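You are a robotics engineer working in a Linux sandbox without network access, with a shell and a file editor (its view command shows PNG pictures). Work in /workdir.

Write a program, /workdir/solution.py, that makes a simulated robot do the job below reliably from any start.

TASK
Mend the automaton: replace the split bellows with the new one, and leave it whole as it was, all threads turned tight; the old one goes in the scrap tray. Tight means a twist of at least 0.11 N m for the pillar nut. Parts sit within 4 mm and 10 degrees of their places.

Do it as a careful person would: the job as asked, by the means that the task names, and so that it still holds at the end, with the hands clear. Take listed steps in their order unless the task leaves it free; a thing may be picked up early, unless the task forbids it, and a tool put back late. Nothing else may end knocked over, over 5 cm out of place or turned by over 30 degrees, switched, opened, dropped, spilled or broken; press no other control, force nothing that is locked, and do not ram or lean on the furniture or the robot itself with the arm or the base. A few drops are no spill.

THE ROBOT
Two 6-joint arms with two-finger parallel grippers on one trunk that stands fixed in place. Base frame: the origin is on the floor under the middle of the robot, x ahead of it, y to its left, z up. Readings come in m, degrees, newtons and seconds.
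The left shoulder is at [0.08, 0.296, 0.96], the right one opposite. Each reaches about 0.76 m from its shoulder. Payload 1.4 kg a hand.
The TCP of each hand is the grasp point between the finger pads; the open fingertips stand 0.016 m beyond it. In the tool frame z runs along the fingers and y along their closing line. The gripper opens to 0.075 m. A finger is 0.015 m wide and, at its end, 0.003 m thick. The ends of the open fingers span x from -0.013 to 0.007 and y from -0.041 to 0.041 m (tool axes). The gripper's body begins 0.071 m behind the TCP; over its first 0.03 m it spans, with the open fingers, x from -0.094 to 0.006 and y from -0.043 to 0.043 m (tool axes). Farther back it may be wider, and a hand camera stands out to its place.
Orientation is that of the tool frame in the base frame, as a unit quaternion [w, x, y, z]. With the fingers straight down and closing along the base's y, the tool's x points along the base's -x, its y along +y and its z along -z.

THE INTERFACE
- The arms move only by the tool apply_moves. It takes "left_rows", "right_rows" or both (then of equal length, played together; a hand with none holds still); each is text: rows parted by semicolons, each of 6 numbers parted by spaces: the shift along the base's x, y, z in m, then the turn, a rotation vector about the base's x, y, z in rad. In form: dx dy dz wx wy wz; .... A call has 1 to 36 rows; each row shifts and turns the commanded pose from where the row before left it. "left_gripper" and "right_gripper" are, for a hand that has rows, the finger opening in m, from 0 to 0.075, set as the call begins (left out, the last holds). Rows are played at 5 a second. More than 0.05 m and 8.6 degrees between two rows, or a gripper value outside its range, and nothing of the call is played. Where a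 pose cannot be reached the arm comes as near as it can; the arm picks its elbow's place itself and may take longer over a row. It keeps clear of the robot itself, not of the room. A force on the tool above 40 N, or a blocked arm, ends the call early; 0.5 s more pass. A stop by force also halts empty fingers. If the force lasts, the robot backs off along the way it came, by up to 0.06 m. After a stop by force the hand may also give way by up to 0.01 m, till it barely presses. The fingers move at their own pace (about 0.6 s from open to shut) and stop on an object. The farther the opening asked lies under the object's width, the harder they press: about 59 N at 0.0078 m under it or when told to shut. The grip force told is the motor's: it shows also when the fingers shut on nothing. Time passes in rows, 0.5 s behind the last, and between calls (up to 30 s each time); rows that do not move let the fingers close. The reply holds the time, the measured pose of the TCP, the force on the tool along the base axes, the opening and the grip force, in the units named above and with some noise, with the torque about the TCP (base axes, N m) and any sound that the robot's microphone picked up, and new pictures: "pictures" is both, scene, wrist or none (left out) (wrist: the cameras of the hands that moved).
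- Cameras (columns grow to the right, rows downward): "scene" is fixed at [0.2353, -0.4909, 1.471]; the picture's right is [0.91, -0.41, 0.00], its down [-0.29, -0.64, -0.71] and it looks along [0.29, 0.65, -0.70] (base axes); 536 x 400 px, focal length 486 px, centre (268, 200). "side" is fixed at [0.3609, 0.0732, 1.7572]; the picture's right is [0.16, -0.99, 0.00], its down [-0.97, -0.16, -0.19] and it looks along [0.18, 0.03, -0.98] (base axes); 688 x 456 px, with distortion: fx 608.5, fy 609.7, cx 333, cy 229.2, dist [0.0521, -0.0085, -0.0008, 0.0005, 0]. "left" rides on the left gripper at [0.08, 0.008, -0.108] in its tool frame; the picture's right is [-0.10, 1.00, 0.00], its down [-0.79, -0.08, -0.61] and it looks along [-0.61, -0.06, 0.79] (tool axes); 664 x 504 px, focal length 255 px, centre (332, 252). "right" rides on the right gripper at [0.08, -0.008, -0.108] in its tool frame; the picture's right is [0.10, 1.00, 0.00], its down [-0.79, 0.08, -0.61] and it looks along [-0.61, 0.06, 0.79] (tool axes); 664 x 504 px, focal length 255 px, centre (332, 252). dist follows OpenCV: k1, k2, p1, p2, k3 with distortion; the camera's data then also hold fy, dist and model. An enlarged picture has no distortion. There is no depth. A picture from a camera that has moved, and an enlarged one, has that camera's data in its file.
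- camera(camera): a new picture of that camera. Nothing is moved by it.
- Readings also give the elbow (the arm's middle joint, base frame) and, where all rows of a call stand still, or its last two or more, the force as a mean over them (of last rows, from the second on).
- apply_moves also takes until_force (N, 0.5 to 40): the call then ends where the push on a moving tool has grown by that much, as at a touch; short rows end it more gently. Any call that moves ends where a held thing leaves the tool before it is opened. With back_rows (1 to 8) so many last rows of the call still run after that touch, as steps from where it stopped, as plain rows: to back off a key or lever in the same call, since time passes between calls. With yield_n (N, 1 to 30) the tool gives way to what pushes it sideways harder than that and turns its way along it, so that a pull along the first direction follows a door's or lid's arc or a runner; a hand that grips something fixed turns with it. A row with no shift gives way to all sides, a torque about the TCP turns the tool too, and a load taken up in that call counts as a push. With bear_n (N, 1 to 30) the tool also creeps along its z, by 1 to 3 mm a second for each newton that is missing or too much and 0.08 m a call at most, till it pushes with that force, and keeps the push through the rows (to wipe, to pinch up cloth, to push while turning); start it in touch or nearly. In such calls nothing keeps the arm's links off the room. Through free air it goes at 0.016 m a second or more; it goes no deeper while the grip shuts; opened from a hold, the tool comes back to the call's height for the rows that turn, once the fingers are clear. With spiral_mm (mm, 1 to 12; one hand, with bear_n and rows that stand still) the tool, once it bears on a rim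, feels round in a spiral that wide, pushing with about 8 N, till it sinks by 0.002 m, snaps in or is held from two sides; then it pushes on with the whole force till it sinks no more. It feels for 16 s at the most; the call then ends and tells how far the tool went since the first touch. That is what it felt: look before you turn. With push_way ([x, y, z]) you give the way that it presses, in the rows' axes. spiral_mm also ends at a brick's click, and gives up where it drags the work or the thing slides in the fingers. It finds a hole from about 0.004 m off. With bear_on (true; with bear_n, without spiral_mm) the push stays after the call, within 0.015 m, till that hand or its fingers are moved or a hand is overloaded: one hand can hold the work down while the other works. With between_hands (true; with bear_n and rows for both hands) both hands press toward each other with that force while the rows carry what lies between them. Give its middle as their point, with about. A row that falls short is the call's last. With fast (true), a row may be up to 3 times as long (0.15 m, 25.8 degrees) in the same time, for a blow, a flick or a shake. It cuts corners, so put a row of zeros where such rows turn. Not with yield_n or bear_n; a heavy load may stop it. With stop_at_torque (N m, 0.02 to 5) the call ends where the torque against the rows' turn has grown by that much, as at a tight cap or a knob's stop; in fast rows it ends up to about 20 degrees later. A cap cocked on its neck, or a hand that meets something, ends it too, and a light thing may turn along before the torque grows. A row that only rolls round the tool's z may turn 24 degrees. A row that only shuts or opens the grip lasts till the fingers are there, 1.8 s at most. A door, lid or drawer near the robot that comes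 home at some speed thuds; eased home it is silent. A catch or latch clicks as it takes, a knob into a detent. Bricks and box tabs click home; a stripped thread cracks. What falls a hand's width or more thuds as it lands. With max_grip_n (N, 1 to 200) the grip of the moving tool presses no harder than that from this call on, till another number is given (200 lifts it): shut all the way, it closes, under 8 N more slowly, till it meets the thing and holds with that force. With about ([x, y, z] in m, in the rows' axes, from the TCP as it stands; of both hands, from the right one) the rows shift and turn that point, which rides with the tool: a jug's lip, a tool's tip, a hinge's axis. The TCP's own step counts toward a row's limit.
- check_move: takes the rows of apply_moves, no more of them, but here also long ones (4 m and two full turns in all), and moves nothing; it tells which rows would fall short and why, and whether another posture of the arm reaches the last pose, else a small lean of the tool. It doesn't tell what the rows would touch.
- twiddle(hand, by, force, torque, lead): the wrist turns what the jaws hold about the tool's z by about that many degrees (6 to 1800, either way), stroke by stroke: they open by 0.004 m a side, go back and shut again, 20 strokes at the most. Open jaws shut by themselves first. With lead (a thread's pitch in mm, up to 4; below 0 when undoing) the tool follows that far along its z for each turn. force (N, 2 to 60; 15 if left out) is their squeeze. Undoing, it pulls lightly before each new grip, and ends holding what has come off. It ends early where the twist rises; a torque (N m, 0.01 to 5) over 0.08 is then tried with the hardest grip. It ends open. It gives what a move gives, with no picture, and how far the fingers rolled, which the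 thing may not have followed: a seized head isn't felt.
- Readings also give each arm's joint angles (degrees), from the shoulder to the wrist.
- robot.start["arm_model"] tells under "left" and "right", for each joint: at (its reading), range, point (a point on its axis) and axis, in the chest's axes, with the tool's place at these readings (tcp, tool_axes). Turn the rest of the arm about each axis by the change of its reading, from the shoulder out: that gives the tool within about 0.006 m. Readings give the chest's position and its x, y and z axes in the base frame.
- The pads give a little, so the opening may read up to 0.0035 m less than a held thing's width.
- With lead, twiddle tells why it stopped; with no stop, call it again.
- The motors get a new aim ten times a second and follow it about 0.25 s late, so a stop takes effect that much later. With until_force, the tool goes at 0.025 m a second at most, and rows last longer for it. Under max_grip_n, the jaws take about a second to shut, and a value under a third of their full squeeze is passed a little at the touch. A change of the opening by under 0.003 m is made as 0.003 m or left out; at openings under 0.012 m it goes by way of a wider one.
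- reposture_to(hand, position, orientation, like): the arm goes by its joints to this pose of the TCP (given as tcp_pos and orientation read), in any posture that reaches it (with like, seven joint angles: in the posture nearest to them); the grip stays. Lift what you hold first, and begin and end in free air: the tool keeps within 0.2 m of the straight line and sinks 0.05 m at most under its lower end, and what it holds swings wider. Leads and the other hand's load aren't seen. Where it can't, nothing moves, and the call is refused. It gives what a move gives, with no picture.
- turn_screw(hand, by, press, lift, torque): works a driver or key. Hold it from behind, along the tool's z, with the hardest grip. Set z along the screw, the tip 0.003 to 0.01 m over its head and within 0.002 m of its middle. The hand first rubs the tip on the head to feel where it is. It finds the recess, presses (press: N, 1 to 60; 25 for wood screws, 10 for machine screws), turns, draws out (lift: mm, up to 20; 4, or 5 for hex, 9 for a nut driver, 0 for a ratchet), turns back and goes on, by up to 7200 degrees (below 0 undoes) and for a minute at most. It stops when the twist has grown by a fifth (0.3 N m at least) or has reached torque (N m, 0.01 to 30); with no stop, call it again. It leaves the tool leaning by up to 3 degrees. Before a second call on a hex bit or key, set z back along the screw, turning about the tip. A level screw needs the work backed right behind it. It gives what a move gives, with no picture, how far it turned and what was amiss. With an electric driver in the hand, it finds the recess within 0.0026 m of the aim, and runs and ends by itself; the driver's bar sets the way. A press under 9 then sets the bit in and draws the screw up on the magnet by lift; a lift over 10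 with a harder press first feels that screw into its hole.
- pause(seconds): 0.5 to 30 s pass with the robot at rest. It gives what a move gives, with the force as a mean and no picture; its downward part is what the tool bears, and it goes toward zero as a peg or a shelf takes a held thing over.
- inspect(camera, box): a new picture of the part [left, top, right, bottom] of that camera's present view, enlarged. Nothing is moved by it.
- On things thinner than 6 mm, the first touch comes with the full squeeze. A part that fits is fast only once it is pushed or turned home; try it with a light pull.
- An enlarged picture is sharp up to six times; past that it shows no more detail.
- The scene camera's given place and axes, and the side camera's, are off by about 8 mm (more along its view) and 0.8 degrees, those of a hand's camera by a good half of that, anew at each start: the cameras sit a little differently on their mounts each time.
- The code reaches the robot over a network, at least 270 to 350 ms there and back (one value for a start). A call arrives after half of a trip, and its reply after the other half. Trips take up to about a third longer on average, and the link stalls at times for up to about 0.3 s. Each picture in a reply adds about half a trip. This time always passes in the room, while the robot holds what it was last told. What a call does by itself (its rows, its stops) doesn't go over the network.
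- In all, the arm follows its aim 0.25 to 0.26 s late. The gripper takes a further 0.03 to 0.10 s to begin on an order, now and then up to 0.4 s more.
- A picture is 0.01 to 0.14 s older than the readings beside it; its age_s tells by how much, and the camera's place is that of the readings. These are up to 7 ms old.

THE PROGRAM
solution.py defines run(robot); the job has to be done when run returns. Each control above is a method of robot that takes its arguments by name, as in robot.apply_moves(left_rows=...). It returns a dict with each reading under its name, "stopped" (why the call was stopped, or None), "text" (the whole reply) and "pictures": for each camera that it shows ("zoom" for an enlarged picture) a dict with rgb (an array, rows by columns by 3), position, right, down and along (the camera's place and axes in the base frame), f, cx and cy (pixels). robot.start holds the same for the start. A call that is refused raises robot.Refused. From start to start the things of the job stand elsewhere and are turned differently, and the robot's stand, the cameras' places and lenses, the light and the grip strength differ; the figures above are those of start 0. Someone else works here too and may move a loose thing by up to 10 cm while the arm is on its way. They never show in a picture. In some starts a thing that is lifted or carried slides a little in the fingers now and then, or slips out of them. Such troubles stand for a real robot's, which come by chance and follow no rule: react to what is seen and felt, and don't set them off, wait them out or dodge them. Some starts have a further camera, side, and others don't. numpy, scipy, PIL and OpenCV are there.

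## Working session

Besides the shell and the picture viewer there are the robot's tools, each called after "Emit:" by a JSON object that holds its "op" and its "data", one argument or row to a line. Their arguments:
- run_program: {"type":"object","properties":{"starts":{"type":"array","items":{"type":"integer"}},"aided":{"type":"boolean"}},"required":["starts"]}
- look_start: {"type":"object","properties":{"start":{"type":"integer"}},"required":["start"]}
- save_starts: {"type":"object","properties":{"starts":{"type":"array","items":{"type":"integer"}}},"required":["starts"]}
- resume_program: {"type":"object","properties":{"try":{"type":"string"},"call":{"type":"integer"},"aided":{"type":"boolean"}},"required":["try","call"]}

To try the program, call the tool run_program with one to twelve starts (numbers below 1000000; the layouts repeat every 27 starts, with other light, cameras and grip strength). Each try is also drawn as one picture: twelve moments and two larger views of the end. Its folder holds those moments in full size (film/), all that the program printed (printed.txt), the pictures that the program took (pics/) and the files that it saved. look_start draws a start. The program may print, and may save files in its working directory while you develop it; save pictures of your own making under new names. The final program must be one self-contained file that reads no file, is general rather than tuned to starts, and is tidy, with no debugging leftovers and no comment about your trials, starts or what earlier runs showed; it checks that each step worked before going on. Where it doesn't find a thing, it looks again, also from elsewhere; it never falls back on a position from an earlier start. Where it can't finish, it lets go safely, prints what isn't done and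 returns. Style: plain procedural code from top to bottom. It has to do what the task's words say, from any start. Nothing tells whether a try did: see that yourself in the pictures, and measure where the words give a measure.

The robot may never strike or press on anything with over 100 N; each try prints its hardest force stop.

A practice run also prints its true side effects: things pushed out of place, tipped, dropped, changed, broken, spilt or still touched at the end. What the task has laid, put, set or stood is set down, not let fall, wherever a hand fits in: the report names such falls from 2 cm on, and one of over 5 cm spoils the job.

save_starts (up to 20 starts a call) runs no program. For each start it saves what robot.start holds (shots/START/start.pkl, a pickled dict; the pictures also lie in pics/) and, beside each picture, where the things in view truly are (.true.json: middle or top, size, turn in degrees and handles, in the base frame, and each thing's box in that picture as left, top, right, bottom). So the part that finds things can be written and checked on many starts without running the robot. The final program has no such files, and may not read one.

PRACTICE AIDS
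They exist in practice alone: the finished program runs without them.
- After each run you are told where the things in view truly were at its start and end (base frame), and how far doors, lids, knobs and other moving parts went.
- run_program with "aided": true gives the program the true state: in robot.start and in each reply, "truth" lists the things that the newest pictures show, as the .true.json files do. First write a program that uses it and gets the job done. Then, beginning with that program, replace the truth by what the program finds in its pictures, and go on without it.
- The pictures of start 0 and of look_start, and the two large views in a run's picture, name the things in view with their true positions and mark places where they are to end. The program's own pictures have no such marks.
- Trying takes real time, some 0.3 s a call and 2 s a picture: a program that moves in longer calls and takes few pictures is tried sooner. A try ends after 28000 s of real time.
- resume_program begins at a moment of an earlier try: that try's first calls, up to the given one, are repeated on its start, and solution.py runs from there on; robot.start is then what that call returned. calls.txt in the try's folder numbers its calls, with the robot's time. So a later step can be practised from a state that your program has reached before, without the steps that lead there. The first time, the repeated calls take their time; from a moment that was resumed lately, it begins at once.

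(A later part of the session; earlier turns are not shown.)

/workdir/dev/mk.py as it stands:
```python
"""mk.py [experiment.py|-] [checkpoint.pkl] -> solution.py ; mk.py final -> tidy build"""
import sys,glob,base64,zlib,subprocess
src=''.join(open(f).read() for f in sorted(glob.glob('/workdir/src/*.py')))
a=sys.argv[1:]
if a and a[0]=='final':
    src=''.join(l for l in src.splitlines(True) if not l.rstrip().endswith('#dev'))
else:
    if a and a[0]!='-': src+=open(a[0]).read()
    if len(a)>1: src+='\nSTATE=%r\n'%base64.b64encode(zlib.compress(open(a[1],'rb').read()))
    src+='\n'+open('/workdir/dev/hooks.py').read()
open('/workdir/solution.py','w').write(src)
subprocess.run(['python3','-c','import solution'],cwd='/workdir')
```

```bash
cd /workdir && cat src/f_moves.py
```

```text
# ---------------------------------------------------------------- finding a way

def clearance(solids, poses, things):
    """How near some solids come to these things when they are taken to these poses."""
    points = edge_points(solids_of(things, np.eye(4)), .002)
    return min(distance_to(solids, apply(inv(pose), points)).min() for pose in poses)


def suits(job, hand, thing, pose, ease=1):
    """Whether the open hand fits at a pose by this thing, and the arm reaches it and above it.

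    With an `ease` of 1 the arm has room to spare there; with 0 it just gets there.
    """
    return (readings_for(hand, [pose, raised(pose, .03 + .03 * ease)])[1] > 1 + 4 * ease
            and clearance(hand_solids(thing['opening']), [pose], all_but(job, thing)) > .002 * ease - .001)


def from_shoulder(hand, pose):
    return pose[:3, 3] - hand['chest'] - hand['arm']['point'][0]


def bearing(hand, pose):
    """The yaw at which the fingers point straight away from the shoulder."""
    way = from_shoulder(hand, pose)
    return np.degrees(np.arctan2(way[1], way[0]))


def awkwardness(hand, pose):
    return abs((yaw_of(pose) - bearing(hand, pose) + 180) % 360 - 180)


def load_of(job, hand):
    return next((thing for thing in job['things'].values() if thing['parent'] is hand), None)


def holds(hand, thing):
    return abs(hand['gap'] - thing['width']) < .004


def check_hold(job, hand):
    thing = load_of(job, hand)
    if thing and not holds(hand, thing):
        raise Mishap(f"the {thing['name']} has slipped out of the fingers")


def load_lead(job, hand):
    """The lead that the command has to keep on the arm for the weight in the hand."""
    thing = load_of(job, hand)
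    return lead_of(hand) if thing and thing['weight'] else np.zeros(6)


def within_reach(job, hand, pose):
    """A pose, drawn in toward the shoulder or pushed away from the trunk as far as the arm needs."""
    ways = (-upright((0, 0, 0), bearing(hand, pose))[:3, 0], np.array([1, 0, 0]))
    trials = (frame(shift * way) @ pose for shift in np.arange(0, .16, .008) for way in ways)
    return next((trial for trial in trials
                 if readings_for(hand, [changed(trial, load_lead(job, hand))])[1] > 1), pose)


def carry(job, hand, *goals, **options):
    """Move through these poses, or as near to them as the arm reaches, and keep the load."""
    goals = [within_reach(job, hand, goal) for goal in goals]
    commands = [changed(reading, load_lead(job, hand)) for reading in readings_for(hand, goals)[0]]
    free = play(job, hand, commands, **options)
    check_hold(job, hand)
    if not free and norm(difference(hand['pose'], goals[-1])[:3]) > .02:
        raise Mishap(f"the {hand['name']} arm was stopped on its way")


def go(job, hand, goal, **options):
    """Move to a pose, over whatever stands in the way and no higher than that takes."""
    load = with_riders(job, hand)
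    solids = hand_solids(hand['gap']) + solids_of(load, hand['pose'])
    table = where(job['things']['bed'])[2, 3]
    for height in np.arange(.035, .18, .015):
        start, end = [raised(pose, max(0, table + height - apply(pose, points_of(solids))[:, 2].min()))
                      for pose in (hand['pose'], goal)]
        way = [within_reach(job, hand, between(start, end, share)) for share in np.linspace(0, 1, 9)]
        steps = [between(a, b, share) for a, b in zip(way, way[1:]) for share in np.linspace(0, 1, 4)]
        if clearance(solids, steps, all_but(job, hand)) > .015:
            break
    say('  go height %.3f' % height)  #dev
    carry(job, hand, between(hand['pose'], start, .5), *way, between(end, goal, .5), goal,
          stride=.015 if load else .03, rest=1, **options)


def draw_back(job, hand, height=.03):
    carry(job, hand, raised(hand['pose'], height), stride=.01, rest=1)


def park(job, hand):
    aside = grasp((.3, np.sign(hand['arm']['point'][0][1]) * .33, 1.), 0, 10)
    if norm(difference(hand['pose'], aside)[:3]) > .05:
        go(job, hand, aside)


def make_way(job, hand):
    for other in job['hands'].values():
        if other is not hand:
            park(job, other)


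def lookouts(job, hand, centre, count=8):
    """Take the hand to one place after another from which it overlooks a part of the table."""
    height = where(job['things']['bed'])[2, 3] + .22
    poses = [grasp((max(centre[0] + x, .28), centre[1] + y, height), 0, tilt)
             for x, y, tilt in ((-.09, 0, 20), (-.04, .12, 20), (-.12, .06, 0), (-.04, -.12, 20),
                                (-.12, -.06, 0), (.03, 0, 30), (0, .2, 30), (0, -.2, 30))]
    for pose in [pose for pose in poses if readings_for(hand, [pose])[1] > 3][:count]:
        go(job, hand, pose, gap=None if load_of(job, hand) else WIDE_OPEN)
        yield pose


def find_bed(job, hand):
    """Get the bed in sight: from here, from above, or wherever it has been moved."""
    bed = job['things']['bed']
    if sight_bed(job, hand, FAR):
        return
    if not any(sight_bed(job, hand, FAR) for _ in lookouts(job, hand, where(bed)[:3, 3], 3)):
        find(job, hand, bed, where(bed)[:3, 3])
        sight_bed(job, hand, FAR)


def check_finch(job, hand, plate):
    """Make sure that the finch is on the plate; its head also tells which way round a loose plate lies."""
    poses = [plate['pose'] @ upright((0, 0, 0), yaw) for yaw in ((0,) if plate['parent'] else (0, 180))]
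    for _ in lookouts(job, hand, where(plate)[:3, 3]):
        sight_bed(job, hand, FAR)
        for pose in poses:
            plate['pose'] = pose
            if sees_finch(job, hand):
                return
    raise Impasse('the finch has come off the plate')


def find(job, hand, thing, centre):
    """Search for a thing from several sides: first round a place, then round the bed and on it.

    Among the works a thing is easily mistaken, so there the search goes on till two sightings agree.
    """
    bed, sightings = job['things']['bed'], []
    for middle, reach in ((centre, .2), (where(bed)[:3, 3], .4)):
        for _ in lookouts(job, hand, middle):
            sees_bed = thing is not bed and sight_bed(job, hand, FAR)
            if spot(job, hand, thing, middle, reach):
                say('FOUND', thing['name'], mm(where(thing)), thing['axis'])  #dev
                tr(job, hand, thing)  #dev
                return
            if sees_bed and middle is not centre and len(thing['stances']) > 1 and spot_on_bed(job, hand, thing):
                say('FOUND on bed', thing['name'], mm(where(thing)), thing['axis'])  #dev
                sightings.append(apply(where(thing), points_of(thing['solids'])).mean(0))
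                if any(norm(other - sightings[-1]) < .004 for other in sightings[:-1]):
                    return
    if not sightings:
        raise Mishap(f"the {thing['name']} can't be found")


def bare_spots(job, thing, near, poses):
    """Where on the bare table a held thing has room in one of these poses; the roomy and near ones first."""
    cells, size = job['cells'], norm(job['cells'][0, 1] - job['cells'][0, 0])
    clear = distance_to(solids_of(all_but(job, thing), np.eye(4)), cells.reshape(-1, 3) + (0, 0, .003))
    bare = cv2.medianBlur(job['bare'].astype(np.uint8), 3) & (clear.reshape(cells.shape[:2]) > 0)
    room = cv2.distanceTransform(np.pad(bare[1:-1, 1:-1], 1), cv2.DIST_L2, 5) * size
    places, spots = cells[::4, ::4].reshape(-1, 3), []
    for cost, pose in poses:
        rim = apply(pose, edge_points(thing['solids'], .01))
        margins = sample(room, (rim[:, None] + places - cells[0, 0])[..., :2] / size).min(0)
        costs = cost + norm(places - near) - 5 * np.minimum(margins, .04)
        spots += [(cost, frame(place) @ pose)
                  for cost, place, margin in zip(costs, places, margins) if margin > .02]
    return [pose for _, pose in sorted(spots, key=lambda spot: spot[0])]


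# ---------------------------------------------------------------- taking and placing

def choose_hold(job, hand, thing, goals=()):
    """The hand's pose on a thing that suits its present place and one of its goals, if any; or None.

    Holds like those that were just tried in vain come last.
    """
    options = []
    for cost, hold in thing['holds']:
        changes = [difference(pose, where(thing) @ hold) for pose in thing['tried']]
        cost += 150 * sum(norm(change[:3]) < .02 and norm(change[3:]) < .5 for change in changes)
        ends = [goal @ hold for goal in goals or [where(thing)]]
        for end in sorted(ends, key=lambda pose: awkwardness(hand, pose))[:3]:
            poses = (where(thing) @ hold, end)
            options.append((cost + max(awkwardness(hand, pose) for pose in poses), hold, poses))
    for ease in (1, .5):
        for _, hold, poses in sorted(options, key=lambda option: option[0])[:400]:
            if all(suits(job, hand, thing, pose, ease) for pose in poses):
                say('HOLD', thing['name'], 'yaw %.0f tilt %.0f ease %g' % (yaw_of(poses[0]), np.degrees(np.arccos(-hold[2, 2])), ease))  #dev
                return hold
    return None


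def choose_goal(job, hand, thing, goals, swings=(0,)):
    """The first of these poses to which the hand can take what it holds, with room for some swings."""
    for ease in (1, .5, 0):
        for goal in goals[:400]:
            if all(suits(job, hand, thing, goal @ inv(thing['pose']) @ swung(angle), ease) for angle in swings):
                return goal
    raise Mishap(f"the hand can't reach a place for the {thing['name']}")


def handiest(hand, thing, goals):
    return sorted(goals, key=lambda goal: awkwardness(hand, goal @ inv(thing['pose'])))


def seats(job, thing):
    """The poses in which a part comes to rest in its place on the bed."""
    return [where(job['things']['bed']) @ thing['home'] @ upright((0, 0, thing['proud']), yaw)
            for yaw in thing['yaws']]


def reach_round(job, hand, thing, hold):
    """Bring the open fingers round a thing, looking again at each stage of the way."""
    go(job, hand, where(thing) @ raised(hold, .08), gap=thing['opening'])
    if not rides_on(thing, job['things']['bed']):
        sight_bed(job, hand, FAR[:1])
    locate(job, hand, thing, FAR)
    carry(job, hand, *[where(thing) @ raised(hold, height) for height in (.06, .025)], stride=.015, rest=1)
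    locate(job, hand, thing)
    settle(job, hand, where(thing) @ raised(hold, .02), .001)
    nudge(job, hand, where(thing) @ hold, stride=.007)
    locate(job, hand, thing)
    settle(job, hand, where(thing) @ hold)
    state(job, hand, 'round', thing)  #dev


def sink(job, hand, goal, steer=.4, lead=None):
    """Lower the hand toward a pose till it bears on something; gives the lead it had in free air."""
    if lead is None:
        lead = lead_of(hand)[2]
    while lead_of(hand)[2] > lead - .006 and hand['pose'][2, 3] > goal[2, 3] - .02:
        change = steer * difference(hand['pose'], goal)
        change[2] = -.002
        free = play(job, hand, [changed(hand['command'], change)])
        state(job, hand, 'sink')  #dev
        check_hold(job, hand)
        if not free:
            break
    return lead


def lift(job, hand, thing, hold):
    """Lift what the fingers have shut on, which is now in the middle between them."""
    if not holds(hand, thing):
        raise Mishap(f"the fingers have missed the {thing['name']}")
    start, before = hand['pose'], dict(pose=thing['pose'], parent=thing['parent'])
    thing['tried'].clear()
    put(thing, where(thing), hand)
    thing['pose'][1, 3] -= (thing['pose'] @ hold @ PINCH)[1, 3]
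    for height in (.008, .016, .024, .032):
        nudge(job, hand, raised(start, height), stride=.004, rest=2)
        state(job, hand, 'lift')  #dev
        check_hold(job, hand)
        if before['parent'] and hand['force'][2] < -5 - thing['weight']:
            travel(job, hand, start, stride=.004)
            set_fingers(job, hand, thing['opening'])
            thing.update(before, stuck=True)
            raise Mishap(f"the {thing['name']} is stuck")


def pick(job, hand, thing, goals=()):
    """Pick a thing up; the plate lies so flat on the table that the fingertips feel for it."""
    hold = choose_hold(job, hand, thing, goals)
    if hold is None:
        raise Mishap(f"the hand can't get at the {thing['name']}")
    flat = thing['parent'] is None and thing['name'] == 'plate'
    thing['tried'].append(where(thing) @ hold)
    reach_round(job, hand, thing, raised(hold, .006) if flat else hold)
    if flat:
        sink(job, hand, where(thing) @ hold)
    set_fingers(job, hand, 0, FULL_GRIP)
    state(job, hand, 'closed', thing)  #dev
    lift(job, hand, thing, hold)


def sight_load(job, hand, thing):
    """Learn how a thing lies in the fingers now, for it may have slid or swung in them."""
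    before = thing['pose']
    seen = look_at(job, hand, thing, (.001, .03), (.002,), if_hidden=where(thing))
    for angle in (0, 10, -10, 20, -20, 35, -35):
        if seen is None:
            thing['pose'] = swung(angle) @ before
            seen = look_at(job, hand, thing, (.004, .15), (.008,))
    thing['pose'] = before if seen is None else inv(hand['pose']) @ seen
    tr(job, hand, thing)  #dev
    return seen is not None


def lies_fast(job, hand, thing):
    """Whether a held thing is still in good order over the bed.

    The brass plate shows too faintly on the brass bed to be measured anew there.
    """
    if thing['name'] == 'plate':
        return look_at(job, hand, thing, (.001, .03), (.002,), if_hidden=where(thing)) is not None
    return sight_load(job, hand, thing)


def release(job, hand, thing, parent=None):
    """Take the strain out of the arm, then open the fingers."""
    play(job, hand, [raised(hand['reading'], -.001)], stride=.004)
    put(thing, where(thing), parent)
    set_fingers(job, hand, thing['opening'])
    state(job, hand, 'open', thing)  #dev


def set_down(job, hand, thing, goal):
    """Stand a thing on the table or in the tray, and draw the hand back."""
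    pose = goal @ inv(thing['pose'])
    carry(job, hand, raised(pose, .018), stride=.008)
    sink(job, hand, pose)
    release(job, hand, thing)
    put(thing, levelled(where(thing), hand['pose'][:3, 3]))
    draw_back(job, hand)


def seat(job, hand, thing):
    """Lower a held part over its guide into its place on the bed, and let go of it."""
    bed = job['things']['bed']
    if not sight_load(job, hand, thing):
        raise Mishap(f"the {thing['name']} has moved in the fingers")
    home = inv(where(bed)) @ choose_goal(job, hand, thing, handiest(hand, thing, seats(job, thing)))
    entry = thing['entry'] - thing['proud']

    def over(height):
        return raised(where(bed) @ home, height) @ inv(thing['pose'])

    def look(reaches):
        locate(job, hand, bed, reaches)
        if not lies_fast(job, hand, thing) or not suits(job, hand, thing, over(0), -.2):
            raise Mishap(f"the {thing['name']} has moved in the fingers")

    go(job, hand, over(entry + .03))
    look(FAR)
    carry(job, hand, over(entry + .025), over(entry + .01), stride=.008)
    look(NEAR)
    for height in np.linspace(.006, .003, 6):
        nudge(job, hand, over(entry + height), .7)
        check_hold(job, hand)
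        locate(job, hand, bed)
        miss = difference(where(thing), where(bed) @ home)
        state(job, hand, 'aim', thing)  #dev
        if norm(miss[:2]) + .05 * abs(miss[5]) < .0008:
            break
    lead = sink(job, hand, over(0))
    for tries in range(16):
        if hand['pose'][2, 3] < over(.003)[2, 3]:
            say('SEATED', thing['name'], 'tries', tries)  #dev
            release(job, hand, thing, bed)
            thing['pose'] = raised(thing['home'], thing['proud'])
            return draw_back(job, hand)
        sight_bed(job, hand)
        state(job, hand, 'stall', thing)  #dev
        aim = frame(.00017 * tries * np.array([np.cos(tries), np.sin(tries), 0])) @ over(0)
        change = difference(hand['pose'], aim)
        change[2] = .002 + .002 * (tries % 2)
        play(job, hand, [changed(hand['command'], change)])
        state(job, hand, 'shift', thing)  #dev
        sink(job, hand, aim, .3, lead)
    nudge(job, hand, over(entry + .025), stride=.004)
    raise Mishap(f"the {thing['name']} won't go into its place")


def sight_seated(job, hand, thing):
    """How a part lies at its place on the bed, seen from here or else from above; or None."""
    for _ in chain([hand['pose']], lookouts(job, hand, where(job['things']['bed'])[:3, 3], 3)):
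        if sight_bed(job, hand):
            for spread in ((.003, .1), ASKEW):
                seen = look_at(job, hand, thing, spread, NEAR, gate=SURE_FIT)
                tr(job, hand, thing)  #dev
                if seen is not None:
                    return seen
    return None


def lies_right(job, hand, thing):
    """Whether a part is seen to sit squarely in its place."""
    thing.update(pose=thing['home'], parent=job['things']['bed'])
    seen = sight_seated(job, hand, thing)
    if seen is None:
        raise Mishap(f"the {thing['name']} isn't seen in its place")
    miss = difference(where(thing), seen)
    if norm(miss[:3]) < .003 and norm(miss[3:]) < np.radians(5):
        return True
    put(thing, seen, job['things']['bed'])
    return False


# ---------------------------------------------------------------- the nuts

def plan_strokes(job, hand, nut):
    """Choose the tilt and the two end yaws of the strokes at a nut: wide, upright and handy.

    The hand looks from the yaw nearest to the bed's front, where the finch hides least.
    """
    handy = bearing(hand, where(nut)) - yaw_of(where(nut))
    yaws = handy + np.arange(-70, 81, 10)
    plans = []
    for tilt in (15, 20, 25, 30, 35):
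        good = [suits(job, hand, nut, where(nut) @ grasp(NUT_PINCH, yaw, tilt), .6) for yaw in yaws]
        plans += [(yaws[b] - yaws[a] - 4 * tilt - .2 * abs((yaws[a] + yaws[b]) / 2 - handy), tilt, yaws[a], yaws[b])
                  for b in range(len(yaws)) for a in range(max(0, b - 11), b - 3) if all(good[a:b + 1])]
    if not plans:
        raise Mishap(f"the hand can't turn the {nut['name']}")
    _, tilt, low, high = max(plans)
    nut.update(tilt=tilt, ends=(low, high), view=np.clip(0, low, high), step=(high - low) / 360 * PITCH)
    say('PLAN', np.round(max(plans)))  #dev


def on_nut(nut, yaw):
    return grasp(NUT_PINCH, yaw, nut['tilt'])


def swing(job, hand, nut, end, gap, force=30, **options):
    """Shut or open the fingers, then swing the hand round the nut's axis to a yaw."""
    start = yaw_of(inv(where(nut)) @ hand['pose'])
    yaws = np.linspace(start, end, int(abs(end - start) / 20.5) + 2)[1:]
    return travel(job, hand, *[where(nut) @ on_nut(nut, yaw) for yaw in yaws], gap=gap,
                  wait=2 if gap else 4, max_grip_n=force, fast=True, turn=25, **options)


def rise_of(nut):
    return nut['pose'][2, 3] - NUT_Z


def on_stud(job, thing):
    return (thing['proud'] and thing['parent'] is job['things']['bed'] and stands(thing)
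            and norm((thing['pose'] - thing['home'])[:2, 3]) < .003 and rise_of(thing) < THREAD + .003)


def set_rise(nut, rise):
    nut['pose'] = raised(nut['home'], np.clip(rise, 0, THREAD))


def measure_rise(job, hand, nut):
    """How far a nut stands above the plate, as seen between the open fingers."""
    swing(job, hand, nut, nut['view'], nut['opening'], rest=1)
    locate(job, hand, nut)
    seen = look_at(job, hand, nut, (.0004, .0004, .003, .01, .01, .01), (.003, .006))
    rise = rise_of(nut) + (0 if seen is None else seen[2, 3] - where(nut)[2, 3])
    say('  rise %.2f (thought %.2f)' % (rise * 1000, rise_of(nut) * 1000))  #dev
    tr(job, hand, nut)  #dev
    return rise


def begin_strokes(job, hand, nut):
    """Learn the hand's true pose along the stroke, and set the fingers round the nut."""
    set_rise(nut, rise_of(nut))
    plan_strokes(job, hand, nut)
    go(job, hand, raised(where(nut) @ on_nut(nut, nut['view']), .08), gap=nut['opening'])
    locate(job, hand, nut, FAR)
    for yaw in nut['ends']:
        go(job, hand, raised(where(nut) @ on_nut(nut, yaw), .035))
        sight_bed(job, hand)
    reach_round(job, hand, nut, on_nut(nut, nut['view']))
    for yaw in nut['ends']:
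        swing(job, hand, nut, yaw, nut['opening'], rest=1)
        sight_bed(job, hand)


def unscrew(job, hand, nut):
    """Turn a nut off its thread, counting the turns and watching it rise, and lift it."""
    begin_strokes(job, hand, nut)
    (start, end), rise = nut['ends'], rise_of(nut)
    for _ in range(8):
        rise = min(rise, measure_rise(job, hand, nut) + .001)
        for _ in range(int(2.8 * PITCH / nut['step']) + 1):
            swing(job, hand, nut, start, nut['opening'])
            if not swing(job, hand, nut, end, 0) or not holds(hand, nut):
                raise Mishap(f"the {nut['name']} can't be turned")
            rise += nut['step']
            set_rise(nut, rise)
            if rise > THREAD + 1.2 * PITCH:
                set_fingers(job, hand, 0, FULL_GRIP)
                return lift(job, hand, nut, on_nut(nut, end))
    raise Mishap(f"the {nut['name']} doesn't come off")


def run_down(job, hand, nut):
    """Turn a nut down its thread till it meets the plate."""
    end, start = nut['ends']
    free = True
    for _ in range(9):
        rise = measure_rise(job, hand, nut)
        if not free and rise < .0015:
            return set_rise(nut, 0)
        for _ in range(int(3 * PITCH / nut['step'])):
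            set_rise(nut, rise - .001)
            swing(job, hand, nut, start, nut['opening'])
            free = swing(job, hand, nut, end, 0, 20, stop_at_torque=.15)
            state(job, hand, 'cw', nut)  #dev
            if not holds(hand, nut):
                raise Mishap(f"the fingers have missed the {nut['name']}")
            rise -= nut['step']
            if not free:
                break
        set_rise(nut, rise)
    raise Mishap(f"the {nut['name']} doesn't run down its thread")


def tighten(job, hand, nut):
    """Turn a nut on in small steps till the twist is well over what counts as tight."""
    end, start = nut['ends']
    for _ in range(5):
        swing(job, hand, nut, start, nut['opening'])
        set_fingers(job, hand, 0, 33)
        twists = [0]
        for yaw in np.arange(start, end, -3)[1:]:
            travel(job, hand, where(nut) @ on_nut(nut, yaw), rest=2)
            state(job, hand, 'tight', nut)  #dev
            twists.append(hand['torque'][2])
            if holds(hand, nut) and min(twists[-2:]) > .27:
                set_fingers(job, hand, nut['opening'])
                swing(job, hand, nut, nut['view'], nut['opening'])
                return draw_back(job, hand)
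    raise Mishap(f"the {nut['name']} doesn't get tight")
```

```bash
cd /workdir && cat src/d_arm.py src/e_sight.py
```

```text
# ---------------------------------------------------------------- the arms

JOINTS = [0, 1, 3, 4, 5, 6]
WIDE_OPEN = .075
FULL_GRIP = 200
MARKS_KEPT = 60


def new_hand(job, side):
    start = job['robot'].start
    picture = start['pictures'][side]
    hand = dict(name=side, parent=None, arm=start['arm_model'][side], chest=start['chest position'],
                lens={key: picture[key] for key in ('f', 'cx', 'cy')}, marks=[])
    take_reply(hand, start)
    hand.update(command=hand['reading'], mount=inv(camera_pose(picture)) @ hand['reading'])
    return hand


def take_reply(hand, reply):
    side = hand['name']
    w, x, y, z = reply[side + '_orientation']
    hand.update(reading=frame(reply[side + '_tcp_pos'], Rotation.from_quat([x, y, z, w]).as_rotvec()),
                joints=np.array(reply[side + '_joint angles'])[JOINTS],
                gap=reply[side + '_finger_gap'], force=np.array(reply[side + '_force']),
                torque=np.array(reply[side + '_torque']))
    hand['pose'] = changed(hand['reading'], error_at(hand, hand['joints']))
    hand['reply'] = {k: v for k, v in reply.items() if k not in ('pictures', 'truth', 'arm_model')}  #dev


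def forward(hand, joints):
    """The tool's pose at these joint angles, and its Jacobian."""
    arm, pose = hand['arm'], frame(hand['chest'])
    axes, pivots = [], []
    for i, angle in zip(JOINTS, joints):
        axis, pivot = np.array(arm['axis'][i]) / norm(arm['axis'][i]), np.array(arm['point'][i])
        axes.append(pose[:3, :3] @ axis)
        pivots.append(apply(pose, pivot))
        pose = pose @ frame(pivot, axis * np.radians(angle - arm['at'][i])) @ frame(-pivot)
    pose = pose @ from_axes(arm['tcp'], arm['tool_axes'])
    return pose, np.c_[np.cross(axes, pose[:3, 3] - np.array(pivots)), axes].T


def meets_trunk(pose):
    """Whether the gripper's body or its camera comes too near the trunk or the stand under it."""
    x, _, z = apply(pose, np.vstack([corners(.006, .043, (-.1, -.07)), (.083, 0, -.114)])).T
    return (x < np.where(z < .885, .195, .15)).any()


def inverse(hand, goal, joints):
    """Joint angles for a pose and how far they stay from their limits (below 0: out of reach)."""
    low, high = np.array(hand['arm']['range'])[JOINTS].T
    low[2] = 16
    for _ in range(30):
        pose, jacobian = forward(hand, joints)
        miss = difference(pose, goal)
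        if np.abs(miss).max() < 2e-4:
            return joints, -1 if meets_trunk(goal) else np.minimum(joints - low, high - joints).min()
        step = np.degrees(np.linalg.solve(jacobian.T @ jacobian + 1e-5 * np.eye(6), jacobian.T @ miss))
        joints = np.clip(joints + step * min(1, 20 / np.abs(step).max()), low, high)
    return joints, -1


def swing_effects(lever, shift, turn):
    """How a shift and a turn at one end of a lever show at its other end."""
    one = np.eye(3)
    return np.block([[one * shift, np.cross(one, lever).T * turn], [one * 0, one * turn]])


def posture(hand, joints):
    """How offsets of the joints, the shoulder and the tool would show at these joint angles."""
    pose, jacobian = forward(hand, joints)
    lever = pose[:3, 3] - np.add(hand['chest'], hand['arm']['point'][0])
    effects = np.c_[jacobian * .05, swing_effects(lever, .015, .025),
                    block_diag(pose[:3, :3] * .005, pose[:3, :3] * .01)]
    return dict(joints=joints, effects=effects, count=len(hand['marks']))


def covariance(a, b):
    alike = np.exp(-.5 * np.sum(((a['joints'] - b['joints']) / (25, 25, 25, 25, 25, 50)) ** 2))
    lately = np.exp(-abs(a['count'] - b['count']) / 3)
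    return a['effects'] @ b['effects'].T + np.diag(
        np.repeat([.003, .004], 3) ** 2 * alike + np.repeat([.0008, .002], 3) ** 2 * lately)


def add_mark(hand, true_pose, lever):
    """Learn how far the readings are off from one more sighting of the hand's true pose.

    `lever` leads to the hand from what it has seen: the longer, the less sure the sighting.
    """
    blur = swing_effects(lever, .0002, .002 + .04 * norm(lever))
    hand['marks'].append(dict(posture(hand, hand['joints']), noise=blur @ blur.T,
                              error=difference(hand['reading'], true_pose)))
    marks = hand['marks'][-MARKS_KEPT:]
    table = np.block([[covariance(a, b) for b in marks] for a in marks])
    hand['shares'] = np.linalg.solve(table + block_diag(*[mark['noise'] for mark in marks]),
                                     np.concatenate([mark['error'] for mark in marks]))
    hand['pose'] = changed(hand['reading'], error_at(hand, hand['joints']))


def error_at(hand, joints):
    if not hand['marks']:
        return np.zeros(6)
    here = dict(posture(hand, joints), count=len(hand['marks']) - 1)
    return np.hstack([covariance(here, mark) for mark in hand['marks'][-MARKS_KEPT:]]) @ hand['shares']


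def readings_for(hand, goals):
    """What the arm has to read at each of these true poses, and the least room at its joints."""
    joints, readings, least = hand['joints'] * (1, 1, 1, 1, 1, 0), [], np.inf
    for goal in goals:
        for _ in range(2):
            joints, room = inverse(hand, changed(goal, -error_at(hand, joints)), joints)
        readings.append(changed(goal, -error_at(hand, joints)))
        least = min(least, room)
    return readings, least


def lead_of(hand):
    """How far the command is ahead of the soft arm."""
    return difference(hand['reading'], hand['command'])


def play(job, hand, commands, gap=None, wait=0, rest=0, stride=.03, turn=7.5, **options):
    """Lead the commanded pose through these poses; True if nothing stopped the arm."""
    rows, last, lead = [np.zeros(6)] * wait, hand['command'], lead_of(hand)
    for command in commands:
        change = difference(last, command)
        count = int(np.ceil(max(norm(change[:3]) / stride, np.degrees(norm(change[3:])) / turn, .1)))
        rows += [change / count] * count
        last = command
    rows += [np.zeros(6)] * rest
    if gap is not None:
        options[hand['name'] + '_gripper'] = float(gap)
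    for first in range(0, len(rows), 36):
        options[hand['name'] + '_rows'] = ';'.join(
            ' '.join('%.6f' % value for value in row) for row in rows[first:first + 36])
        reply = job['robot'].apply_moves(**options)
        take_reply(hand, reply)
        if reply['stopped'] or 'short by' in reply['text']:
            say('STOP', reply['stopped'], [l for l in reply['text'].split('\n') if 'short by' in l])  #dev
            hand['command'] = hand['reading'] if reply['stopped'] else changed(hand['reading'], lead)
            return False
    hand['command'] = last
    return True


def travel(job, hand, *goals, **options):
    return play(job, hand, readings_for(hand, goals)[0], **options)


def nudge(job, hand, goal, share=1., **options):
    """Move the command by what the hand still lacks, which keeps up its lead on the soft arm."""
    lack = difference(hand['reading'], readings_for(hand, [goal])[0][0])
    return play(job, hand, [changed(hand['command'], share * lack)], **options)


def settle(job, hand, goal, within=.0006):
    """Bring the empty hand to a pose by small corrections, without forcing it."""
    for _ in range(6):
        lack = difference(hand['pose'], goal)
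        blocked = hand['force'][2] > 7 or norm(lead_of(hand)[:3]) > .018
        if blocked or (norm(lack[:2]) < within and abs(lack[2]) < 2 * within):
            break
        nudge(job, hand, goal, .6)
    if norm(difference(hand['pose'], goal)[:3]) > .005:
        raise Mishap(f"something is in the way of the {hand['name']} fingers")


def set_fingers(job, hand, gap, force=30):
    return play(job, hand, [], gap=gap, rest=1, max_grip_n=force)


# ---------------------------------------------------------------- looking with a hand's camera

GOOD_FIT = .72
SURE_FIT = .82
ON_TABLE = (.01, .01, .006, .04, .04, .2)
ASKEW = (.008, .3)
WHOLE_VIEW = corners(9, 9, (1,))
NEAR = (.005, .015)
FAR = (.012, .025, .05)


def eye(hand):
    return hand['pose'] @ inv(hand['mount'])


def zoom(job, hand, points):
    """An enlarged picture round some points that are given in the camera's frame."""
    whole = 2 * np.array([hand['lens']['cx'], hand['lens']['cy']])
    spots = np.clip(pixels(hand['lens'], points), 0, whole)
    low, high = spots.min(0), spots.max(0)
    size = whole * np.clip(((high - low + 16) / whole).max(), 1 / 6, 1)
    corner = np.clip((low + high - size) / 2, 0, whole - size)
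    reply = job['robot'].inspect(camera=hand['name'], box=[int(v) for v in np.r_[corner, corner + size]])
    keep_picture(job, hand, reply)  #dev
    return reply['pictures']['zoom']


def fingertip_picture(job, hand):
    return zoom(job, hand, apply(hand['mount'], corners(.018, .058, (.002, .028), (.006, 0))))


def calibrate(hand, pictures):
    """Find the camera's true place on the hand from the two fingertips; True if they agree.

    The fingers are dark and stay where they are from picture to picture, so the
    brightest value of each pixel leaves them on a clean ground.
    """
    light = np.max([cv2.GaussianBlur(p['rgb'].mean(2).astype(np.float32), (0, 0), .7) for p in pictures], 0)
    mount, half = hand['mount'], hand['gap'] / 2 + .00185
    offsets = np.arange(-.02, .02, .0001)
    tips = []
    for y in (-half, half):
        grid = apply(mount, (.006, y, .016) + offsets[None, :, None] * (0, 1, 0)
                     - (offsets[:, None, None] + .003) * (.8, 0, .6))
        patch = sample(light, pixels(pictures[0], grid))
        level = (np.percentile(patch[-15:], 10) + np.percentile(patch[:120], 25)) / 2
        labels = cv2.connectedComponents((patch < level).astype(np.uint8))[1]
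        if not labels[-1].any():
            return False
        rows, columns = np.nonzero(labels == np.bincount(labels[-1][labels[-1] > 0]).argmax())
        tips.append(grid[rows.min(), int(round(columns[rows < rows.min() + 5].mean()))])
    span = (tips[1] - tips[0]) @ mount[:3, :3]
    say('tips', span * 1000)  #dev
    if norm(span[::2]) > .002 or abs(span[1] / (2 * half) - 1) > .25:
        return False
    hand['mount'] = mount.copy()
    hand['mount'][:3, 3] = np.mean(tips, 0) * 2 * half / norm(span) - mount[:3, :3] @ (.006, 0, .016)
    say('mount', mm(inv(mount) @ hand['mount']))  #dev
    return True


def in_view(job, hand, things):
    """The solids of these things and of the hand itself, in the camera's frame."""
    return solids_of(things, eye(hand)) + placed(hand_solids(hand['gap']), hand['mount'])


def measure(job, hand, thing, spread, reach, least):
    """Fit a thing to a new picture: the share of its edges that are found, and its pose.

    `spread` is how well its place and its turn are known, `reach` how far off it is
    looked for, and `least` how many points of its edges have to be in view.
    """
    solids = solids_of(with_riders(job, thing), where(thing))
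    others = in_view(job, hand, all_but(job, thing))
    prior = inv(eye(hand)) @ where(thing)
    spread = np.repeat(spread, 6 // len(spread))
    extent = points_of([body for body in solids if body['colour']])
    spacing = norm(np.ptp(extent, axis=0)) / 100
    stages = np.array([2.2, 1.4, .7, .4]) * max(spacing, .001)
    if spread[3] > .2:
        stages = np.r_[.005, .0035, .0035, stages]
    picture = zoom(job, hand, apply(prior, extent + np.sign(extent - extent.mean(0)) * (reach + .001)))
    pose, quality = fit(picture, solids, others, prior, spread, prior, stages, spacing, least)
    if 0 <= quality < .95:
        start = slide(picture, solids, others, prior, spread, reach, 2 * spacing)
        other = fit(picture, solids, others, prior, spread, start, stages, spacing, least)
        if other[1] > quality + .02:
            pose, quality = other
    note_fit(job, hand, thing, picture, solids, others, prior, pose, quality, reach)  #dev
    return quality, eye(hand) @ pose


def look_at(job, hand, thing, spread, reaches, least=80, if_hidden=None, gate=GOOD_FIT):
    """A thing's pose as seen now, or None; `if_hidden` where too little of it is in view."""
    for reach in reaches:
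        quality, pose = measure(job, hand, thing, spread, reach, least)
        if quality > gate:
            return pose
    return if_hidden if quality < 0 else None


def sight_bed(job, hand, reaches=NEAR):
    """Learn the hand's true pose from the bed, or the bed's new place if it was moved.

    A held plate hides the pillars, and the flat base alone tells little about its roll.
    """
    bed = job['things']['bed']
    roll = .004 if job['things']['plate']['parent'] is hand else .1
    seen = look_at(job, hand, bed, (.02, .02, .02, .1, roll, .1), reaches, 150)
    if seen is None:
        return False
    from_bed = inv(seen) @ hand['pose']
    nearest = frame(np.clip(from_bed[:3, 3], (-.055, -.085, 0), (.055, .085, .08)))
    lever = hand['pose'][:3, 3] - (seen @ nearest)[:3, 3]
    surprise = np.abs(difference(where(bed) @ nearest, seen @ nearest))
    limit = (.012 if len(hand['marks']) > 3 else .04) + .04 * norm(lever)
    if surprise[2] > limit:
        return False
    if norm(surprise[:2]) > limit or surprise[5] > 7 * limit:
        seen = levelled(seen, hand['pose'][:3, 3])
        put(bed, raised(seen, where(bed)[2, 3] - seen[2, 3]))
        say('BED MOVED', mm(where(bed)))  #dev
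    add_mark(hand, where(bed) @ from_bed, lever)
    return True


def sight_loose(job, hand, thing, reaches=NEAR):
    """Learn where a thing stands on the table."""
    seen = look_at(job, hand, thing, ON_TABLE, reaches)
    if seen is not None:
        put(thing, levelled(seen, hand['pose'][:3, 3]))
    return seen is not None


def locate(job, hand, thing, reaches=NEAR):
    if rides_on(thing, job['things']['bed']):
        if not sight_bed(job, hand, reaches):
            raise Mishap('the bed is not where it was')
    elif not sight_loose(job, hand, thing, reaches):
        raise Mishap(f"the {thing['name']} is not where it was")


def table_picture(job, hand, points, known):
    """A picture round some points in the camera's frame, and its tones where no known thing shows."""
    picture = zoom(job, hand, points)
    return picture, unexplained(picture, in_view(job, hand, known))


def scan_table(job, hand):
    """Note which of the table's cells in view are bare."""
    picture, image = table_picture(job, hand, WHOLE_VIEW, job['things'].values())
    bare = likeness(sample(image, pixels(picture, apply(inv(eye(hand)), job['cells']))), TABLE)
    job['bare'] = np.where(np.isnan(bare), job['bare'], bare > .25)
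    LOG[-1]['bare'] = job['bare']  #dev


def in_sight(job, hand, pose, points, others):
    """Which of some points, given in the frame of a pose, the camera sees past other things."""
    points = apply(inv(eye(hand)) @ pose, points)
    middle = np.array([hand['lens']['cx'], hand['lens']['cy']])
    inside = (np.abs(pixels(hand['lens'], points) - middle) < middle).all(1)
    return inside & (cast(in_view(job, hand, others), points / points[:, 2:])[0] > points[:, 2])


def recognise(job, hand, thing, place):
    """Look closely at a place on the table; True if the thing stands or lies there in plain view."""
    others = all_but(job, thing)
    size = norm(np.ptp(points_of(thing['solids']), axis=0)) / 2 + .02
    picture, image = table_picture(job, hand, apply(inv(eye(hand)), place + corners(size, size, (0, .03))), others)
    best, known = SURE_FIT, dict(thing)
    for stance in thing['stances']:
        for pose in comb(picture, image, eye(hand), stance, [place], .03)[:1]:
            if in_sight(job, hand, pose, edge_points(stance['solids'], .004), others).mean() > .8:
                thing.update(stance, pose=pose, parent=None)
                quality, seen = measure(job, hand, thing, ON_TABLE if hand['marks'] else (.02, .1), .015, 200)
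                if quality > best:
                    best, known = quality, dict(thing, pose=levelled(seen, hand['pose'][:3, 3]))
    thing.update(known)
    return best > SURE_FIT


def spot(job, hand, thing, centre, reach):
    """Search the table round a place for a thing, as far as it is in view."""
    picture, image = table_picture(job, hand, WHOLE_VIEW, all_but(job, thing))
    marks = np.arange(-reach, reach + .01, .1)
    places = [centre + (x, y, 0) for x in marks for y in marks if .15 < centre[0] + x < .85]
    tried = []
    for stance in thing['stances']:
        for pose in comb(picture, image, eye(hand), stance, places, .1)[:3]:
            if all(norm(pose[:3, 3] - place) > .02 for place in tried):
                if recognise(job, hand, thing, pose[:3, 3]):
                    return True
                tried.append(pose[:3, 3])
    return False


def spot_on_bed(job, hand, thing):
    """Search the bed's floor and the plate's top for a thing that has fallen there."""
    bed, plate, others = job['things']['bed'], job['things']['plate'], all_but(job, thing)
    picture = zoom(job, hand, apply(inv(eye(hand)) @ where(bed), corners(.06, .09, (.02, .08))))
    solids, faces, matches = solids_of(others, where(bed)), [(FLOOR_Z, .052, .082)], []
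    if plate['parent'] is bed:
        faces.append((NUT_Z, .023, .072))
    for height, half_x, half_y in faces:
        places = np.array([(x, y, 0) for x in np.arange(-half_x, half_x, .0012)
                           for y in np.arange(-half_y, half_y, .0012)])
        middles = places + (0, 0, height + .011)
        places = places[(distance_to(solids, middles) > .008) & in_sight(job, hand, where(bed), middles, others)]
        matches += [(*rummage(picture, eye(hand), stance, raised(where(bed), height), places[side]), stance)
                    for stance in thing['stances'] for side in (places[:, 1] < 0, places[:, 1] >= 0) if side.any()]
    best, known = 0, dict(thing)
    for score, pose, stance in sorted(matches, key=lambda match: -match[0])[:7]:
        say('   rummage %.2f' % score, stance['axis'].round(1), mm(inv(where(bed)) @ pose).round())  #dev
        if score > .22 and in_sight(job, hand, pose, edge_points(stance['solids'], .004), others).mean() > .6:
            thing.update(stance)
            put(thing, pose, bed)
            quality, seen = measure(job, hand, thing, (.003, .1), .003, 120)
            if quality > SURE_FIT and score * quality > best:
                best, known = score * quality, dict(thing, pose=inv(where(bed)) @ seen)
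    thing.update(known)
    return best > 0


def spot_plate_on_bed(job, hand):
    """Look for the plate where it may have fallen back: in its place, or perched on the studs.

    While the bed is sighted, a blank box stands in for the plate and hides all that it might.
    """
    bed, plate = job['things']['bed'], job['things']['plate']
    best, known = SURE_FIT, dict(plate)
    plate.update(solids=[box(.033, .08, (-.004, .035), None)], pose=plate['home'], parent=bed)
    if sight_bed(job, hand, FAR):
        for share, roll in ((0, 0), (.5, 0), (1, 0), (1, -.3), (1, .3), (1, -.6), (1, .6)):
            pose = raised(plate['home'], share * plate['entry']) @ frame(turn=(0, roll, 0))
            plate.update(plate['stances'][0], pose=pose)
            quality, seen = measure(job, hand, plate, ASKEW, .01, 200)
            if quality > best:
                best, known = quality, dict(plate, pose=inv(where(bed)) @ seen)
    plate.update(known)
    return best > SURE_FIT


def sees_finch(job, hand):
    """Whether the finch's red head shows where it belongs, over the plate."""
    head = inv(eye(hand)) @ where(job['things']['plate']) @ frame(FINCH_HEAD)
    picture = zoom(job, hand, apply(head, corners(.012, .012, (-.012, .012))))
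    spots = pixels(picture, apply(head, corners(.003, .003, (0, .004))))
    say('  finch', sample(tones(picture), spots[None])[0, :, 0], in_picture(picture, spots).all())  #dev
    return (in_picture(picture, spots) & (sample(tones(picture), spots[None])[0, :, 0] > .8)).any()
```

```bash
cd /workdir && cp solution.py dev/final_a.py && python3 dev/mk.py - && df -h /workdir | tail -1
```

```text
/dev/vda        252G  5.2G   77G   7% /
```

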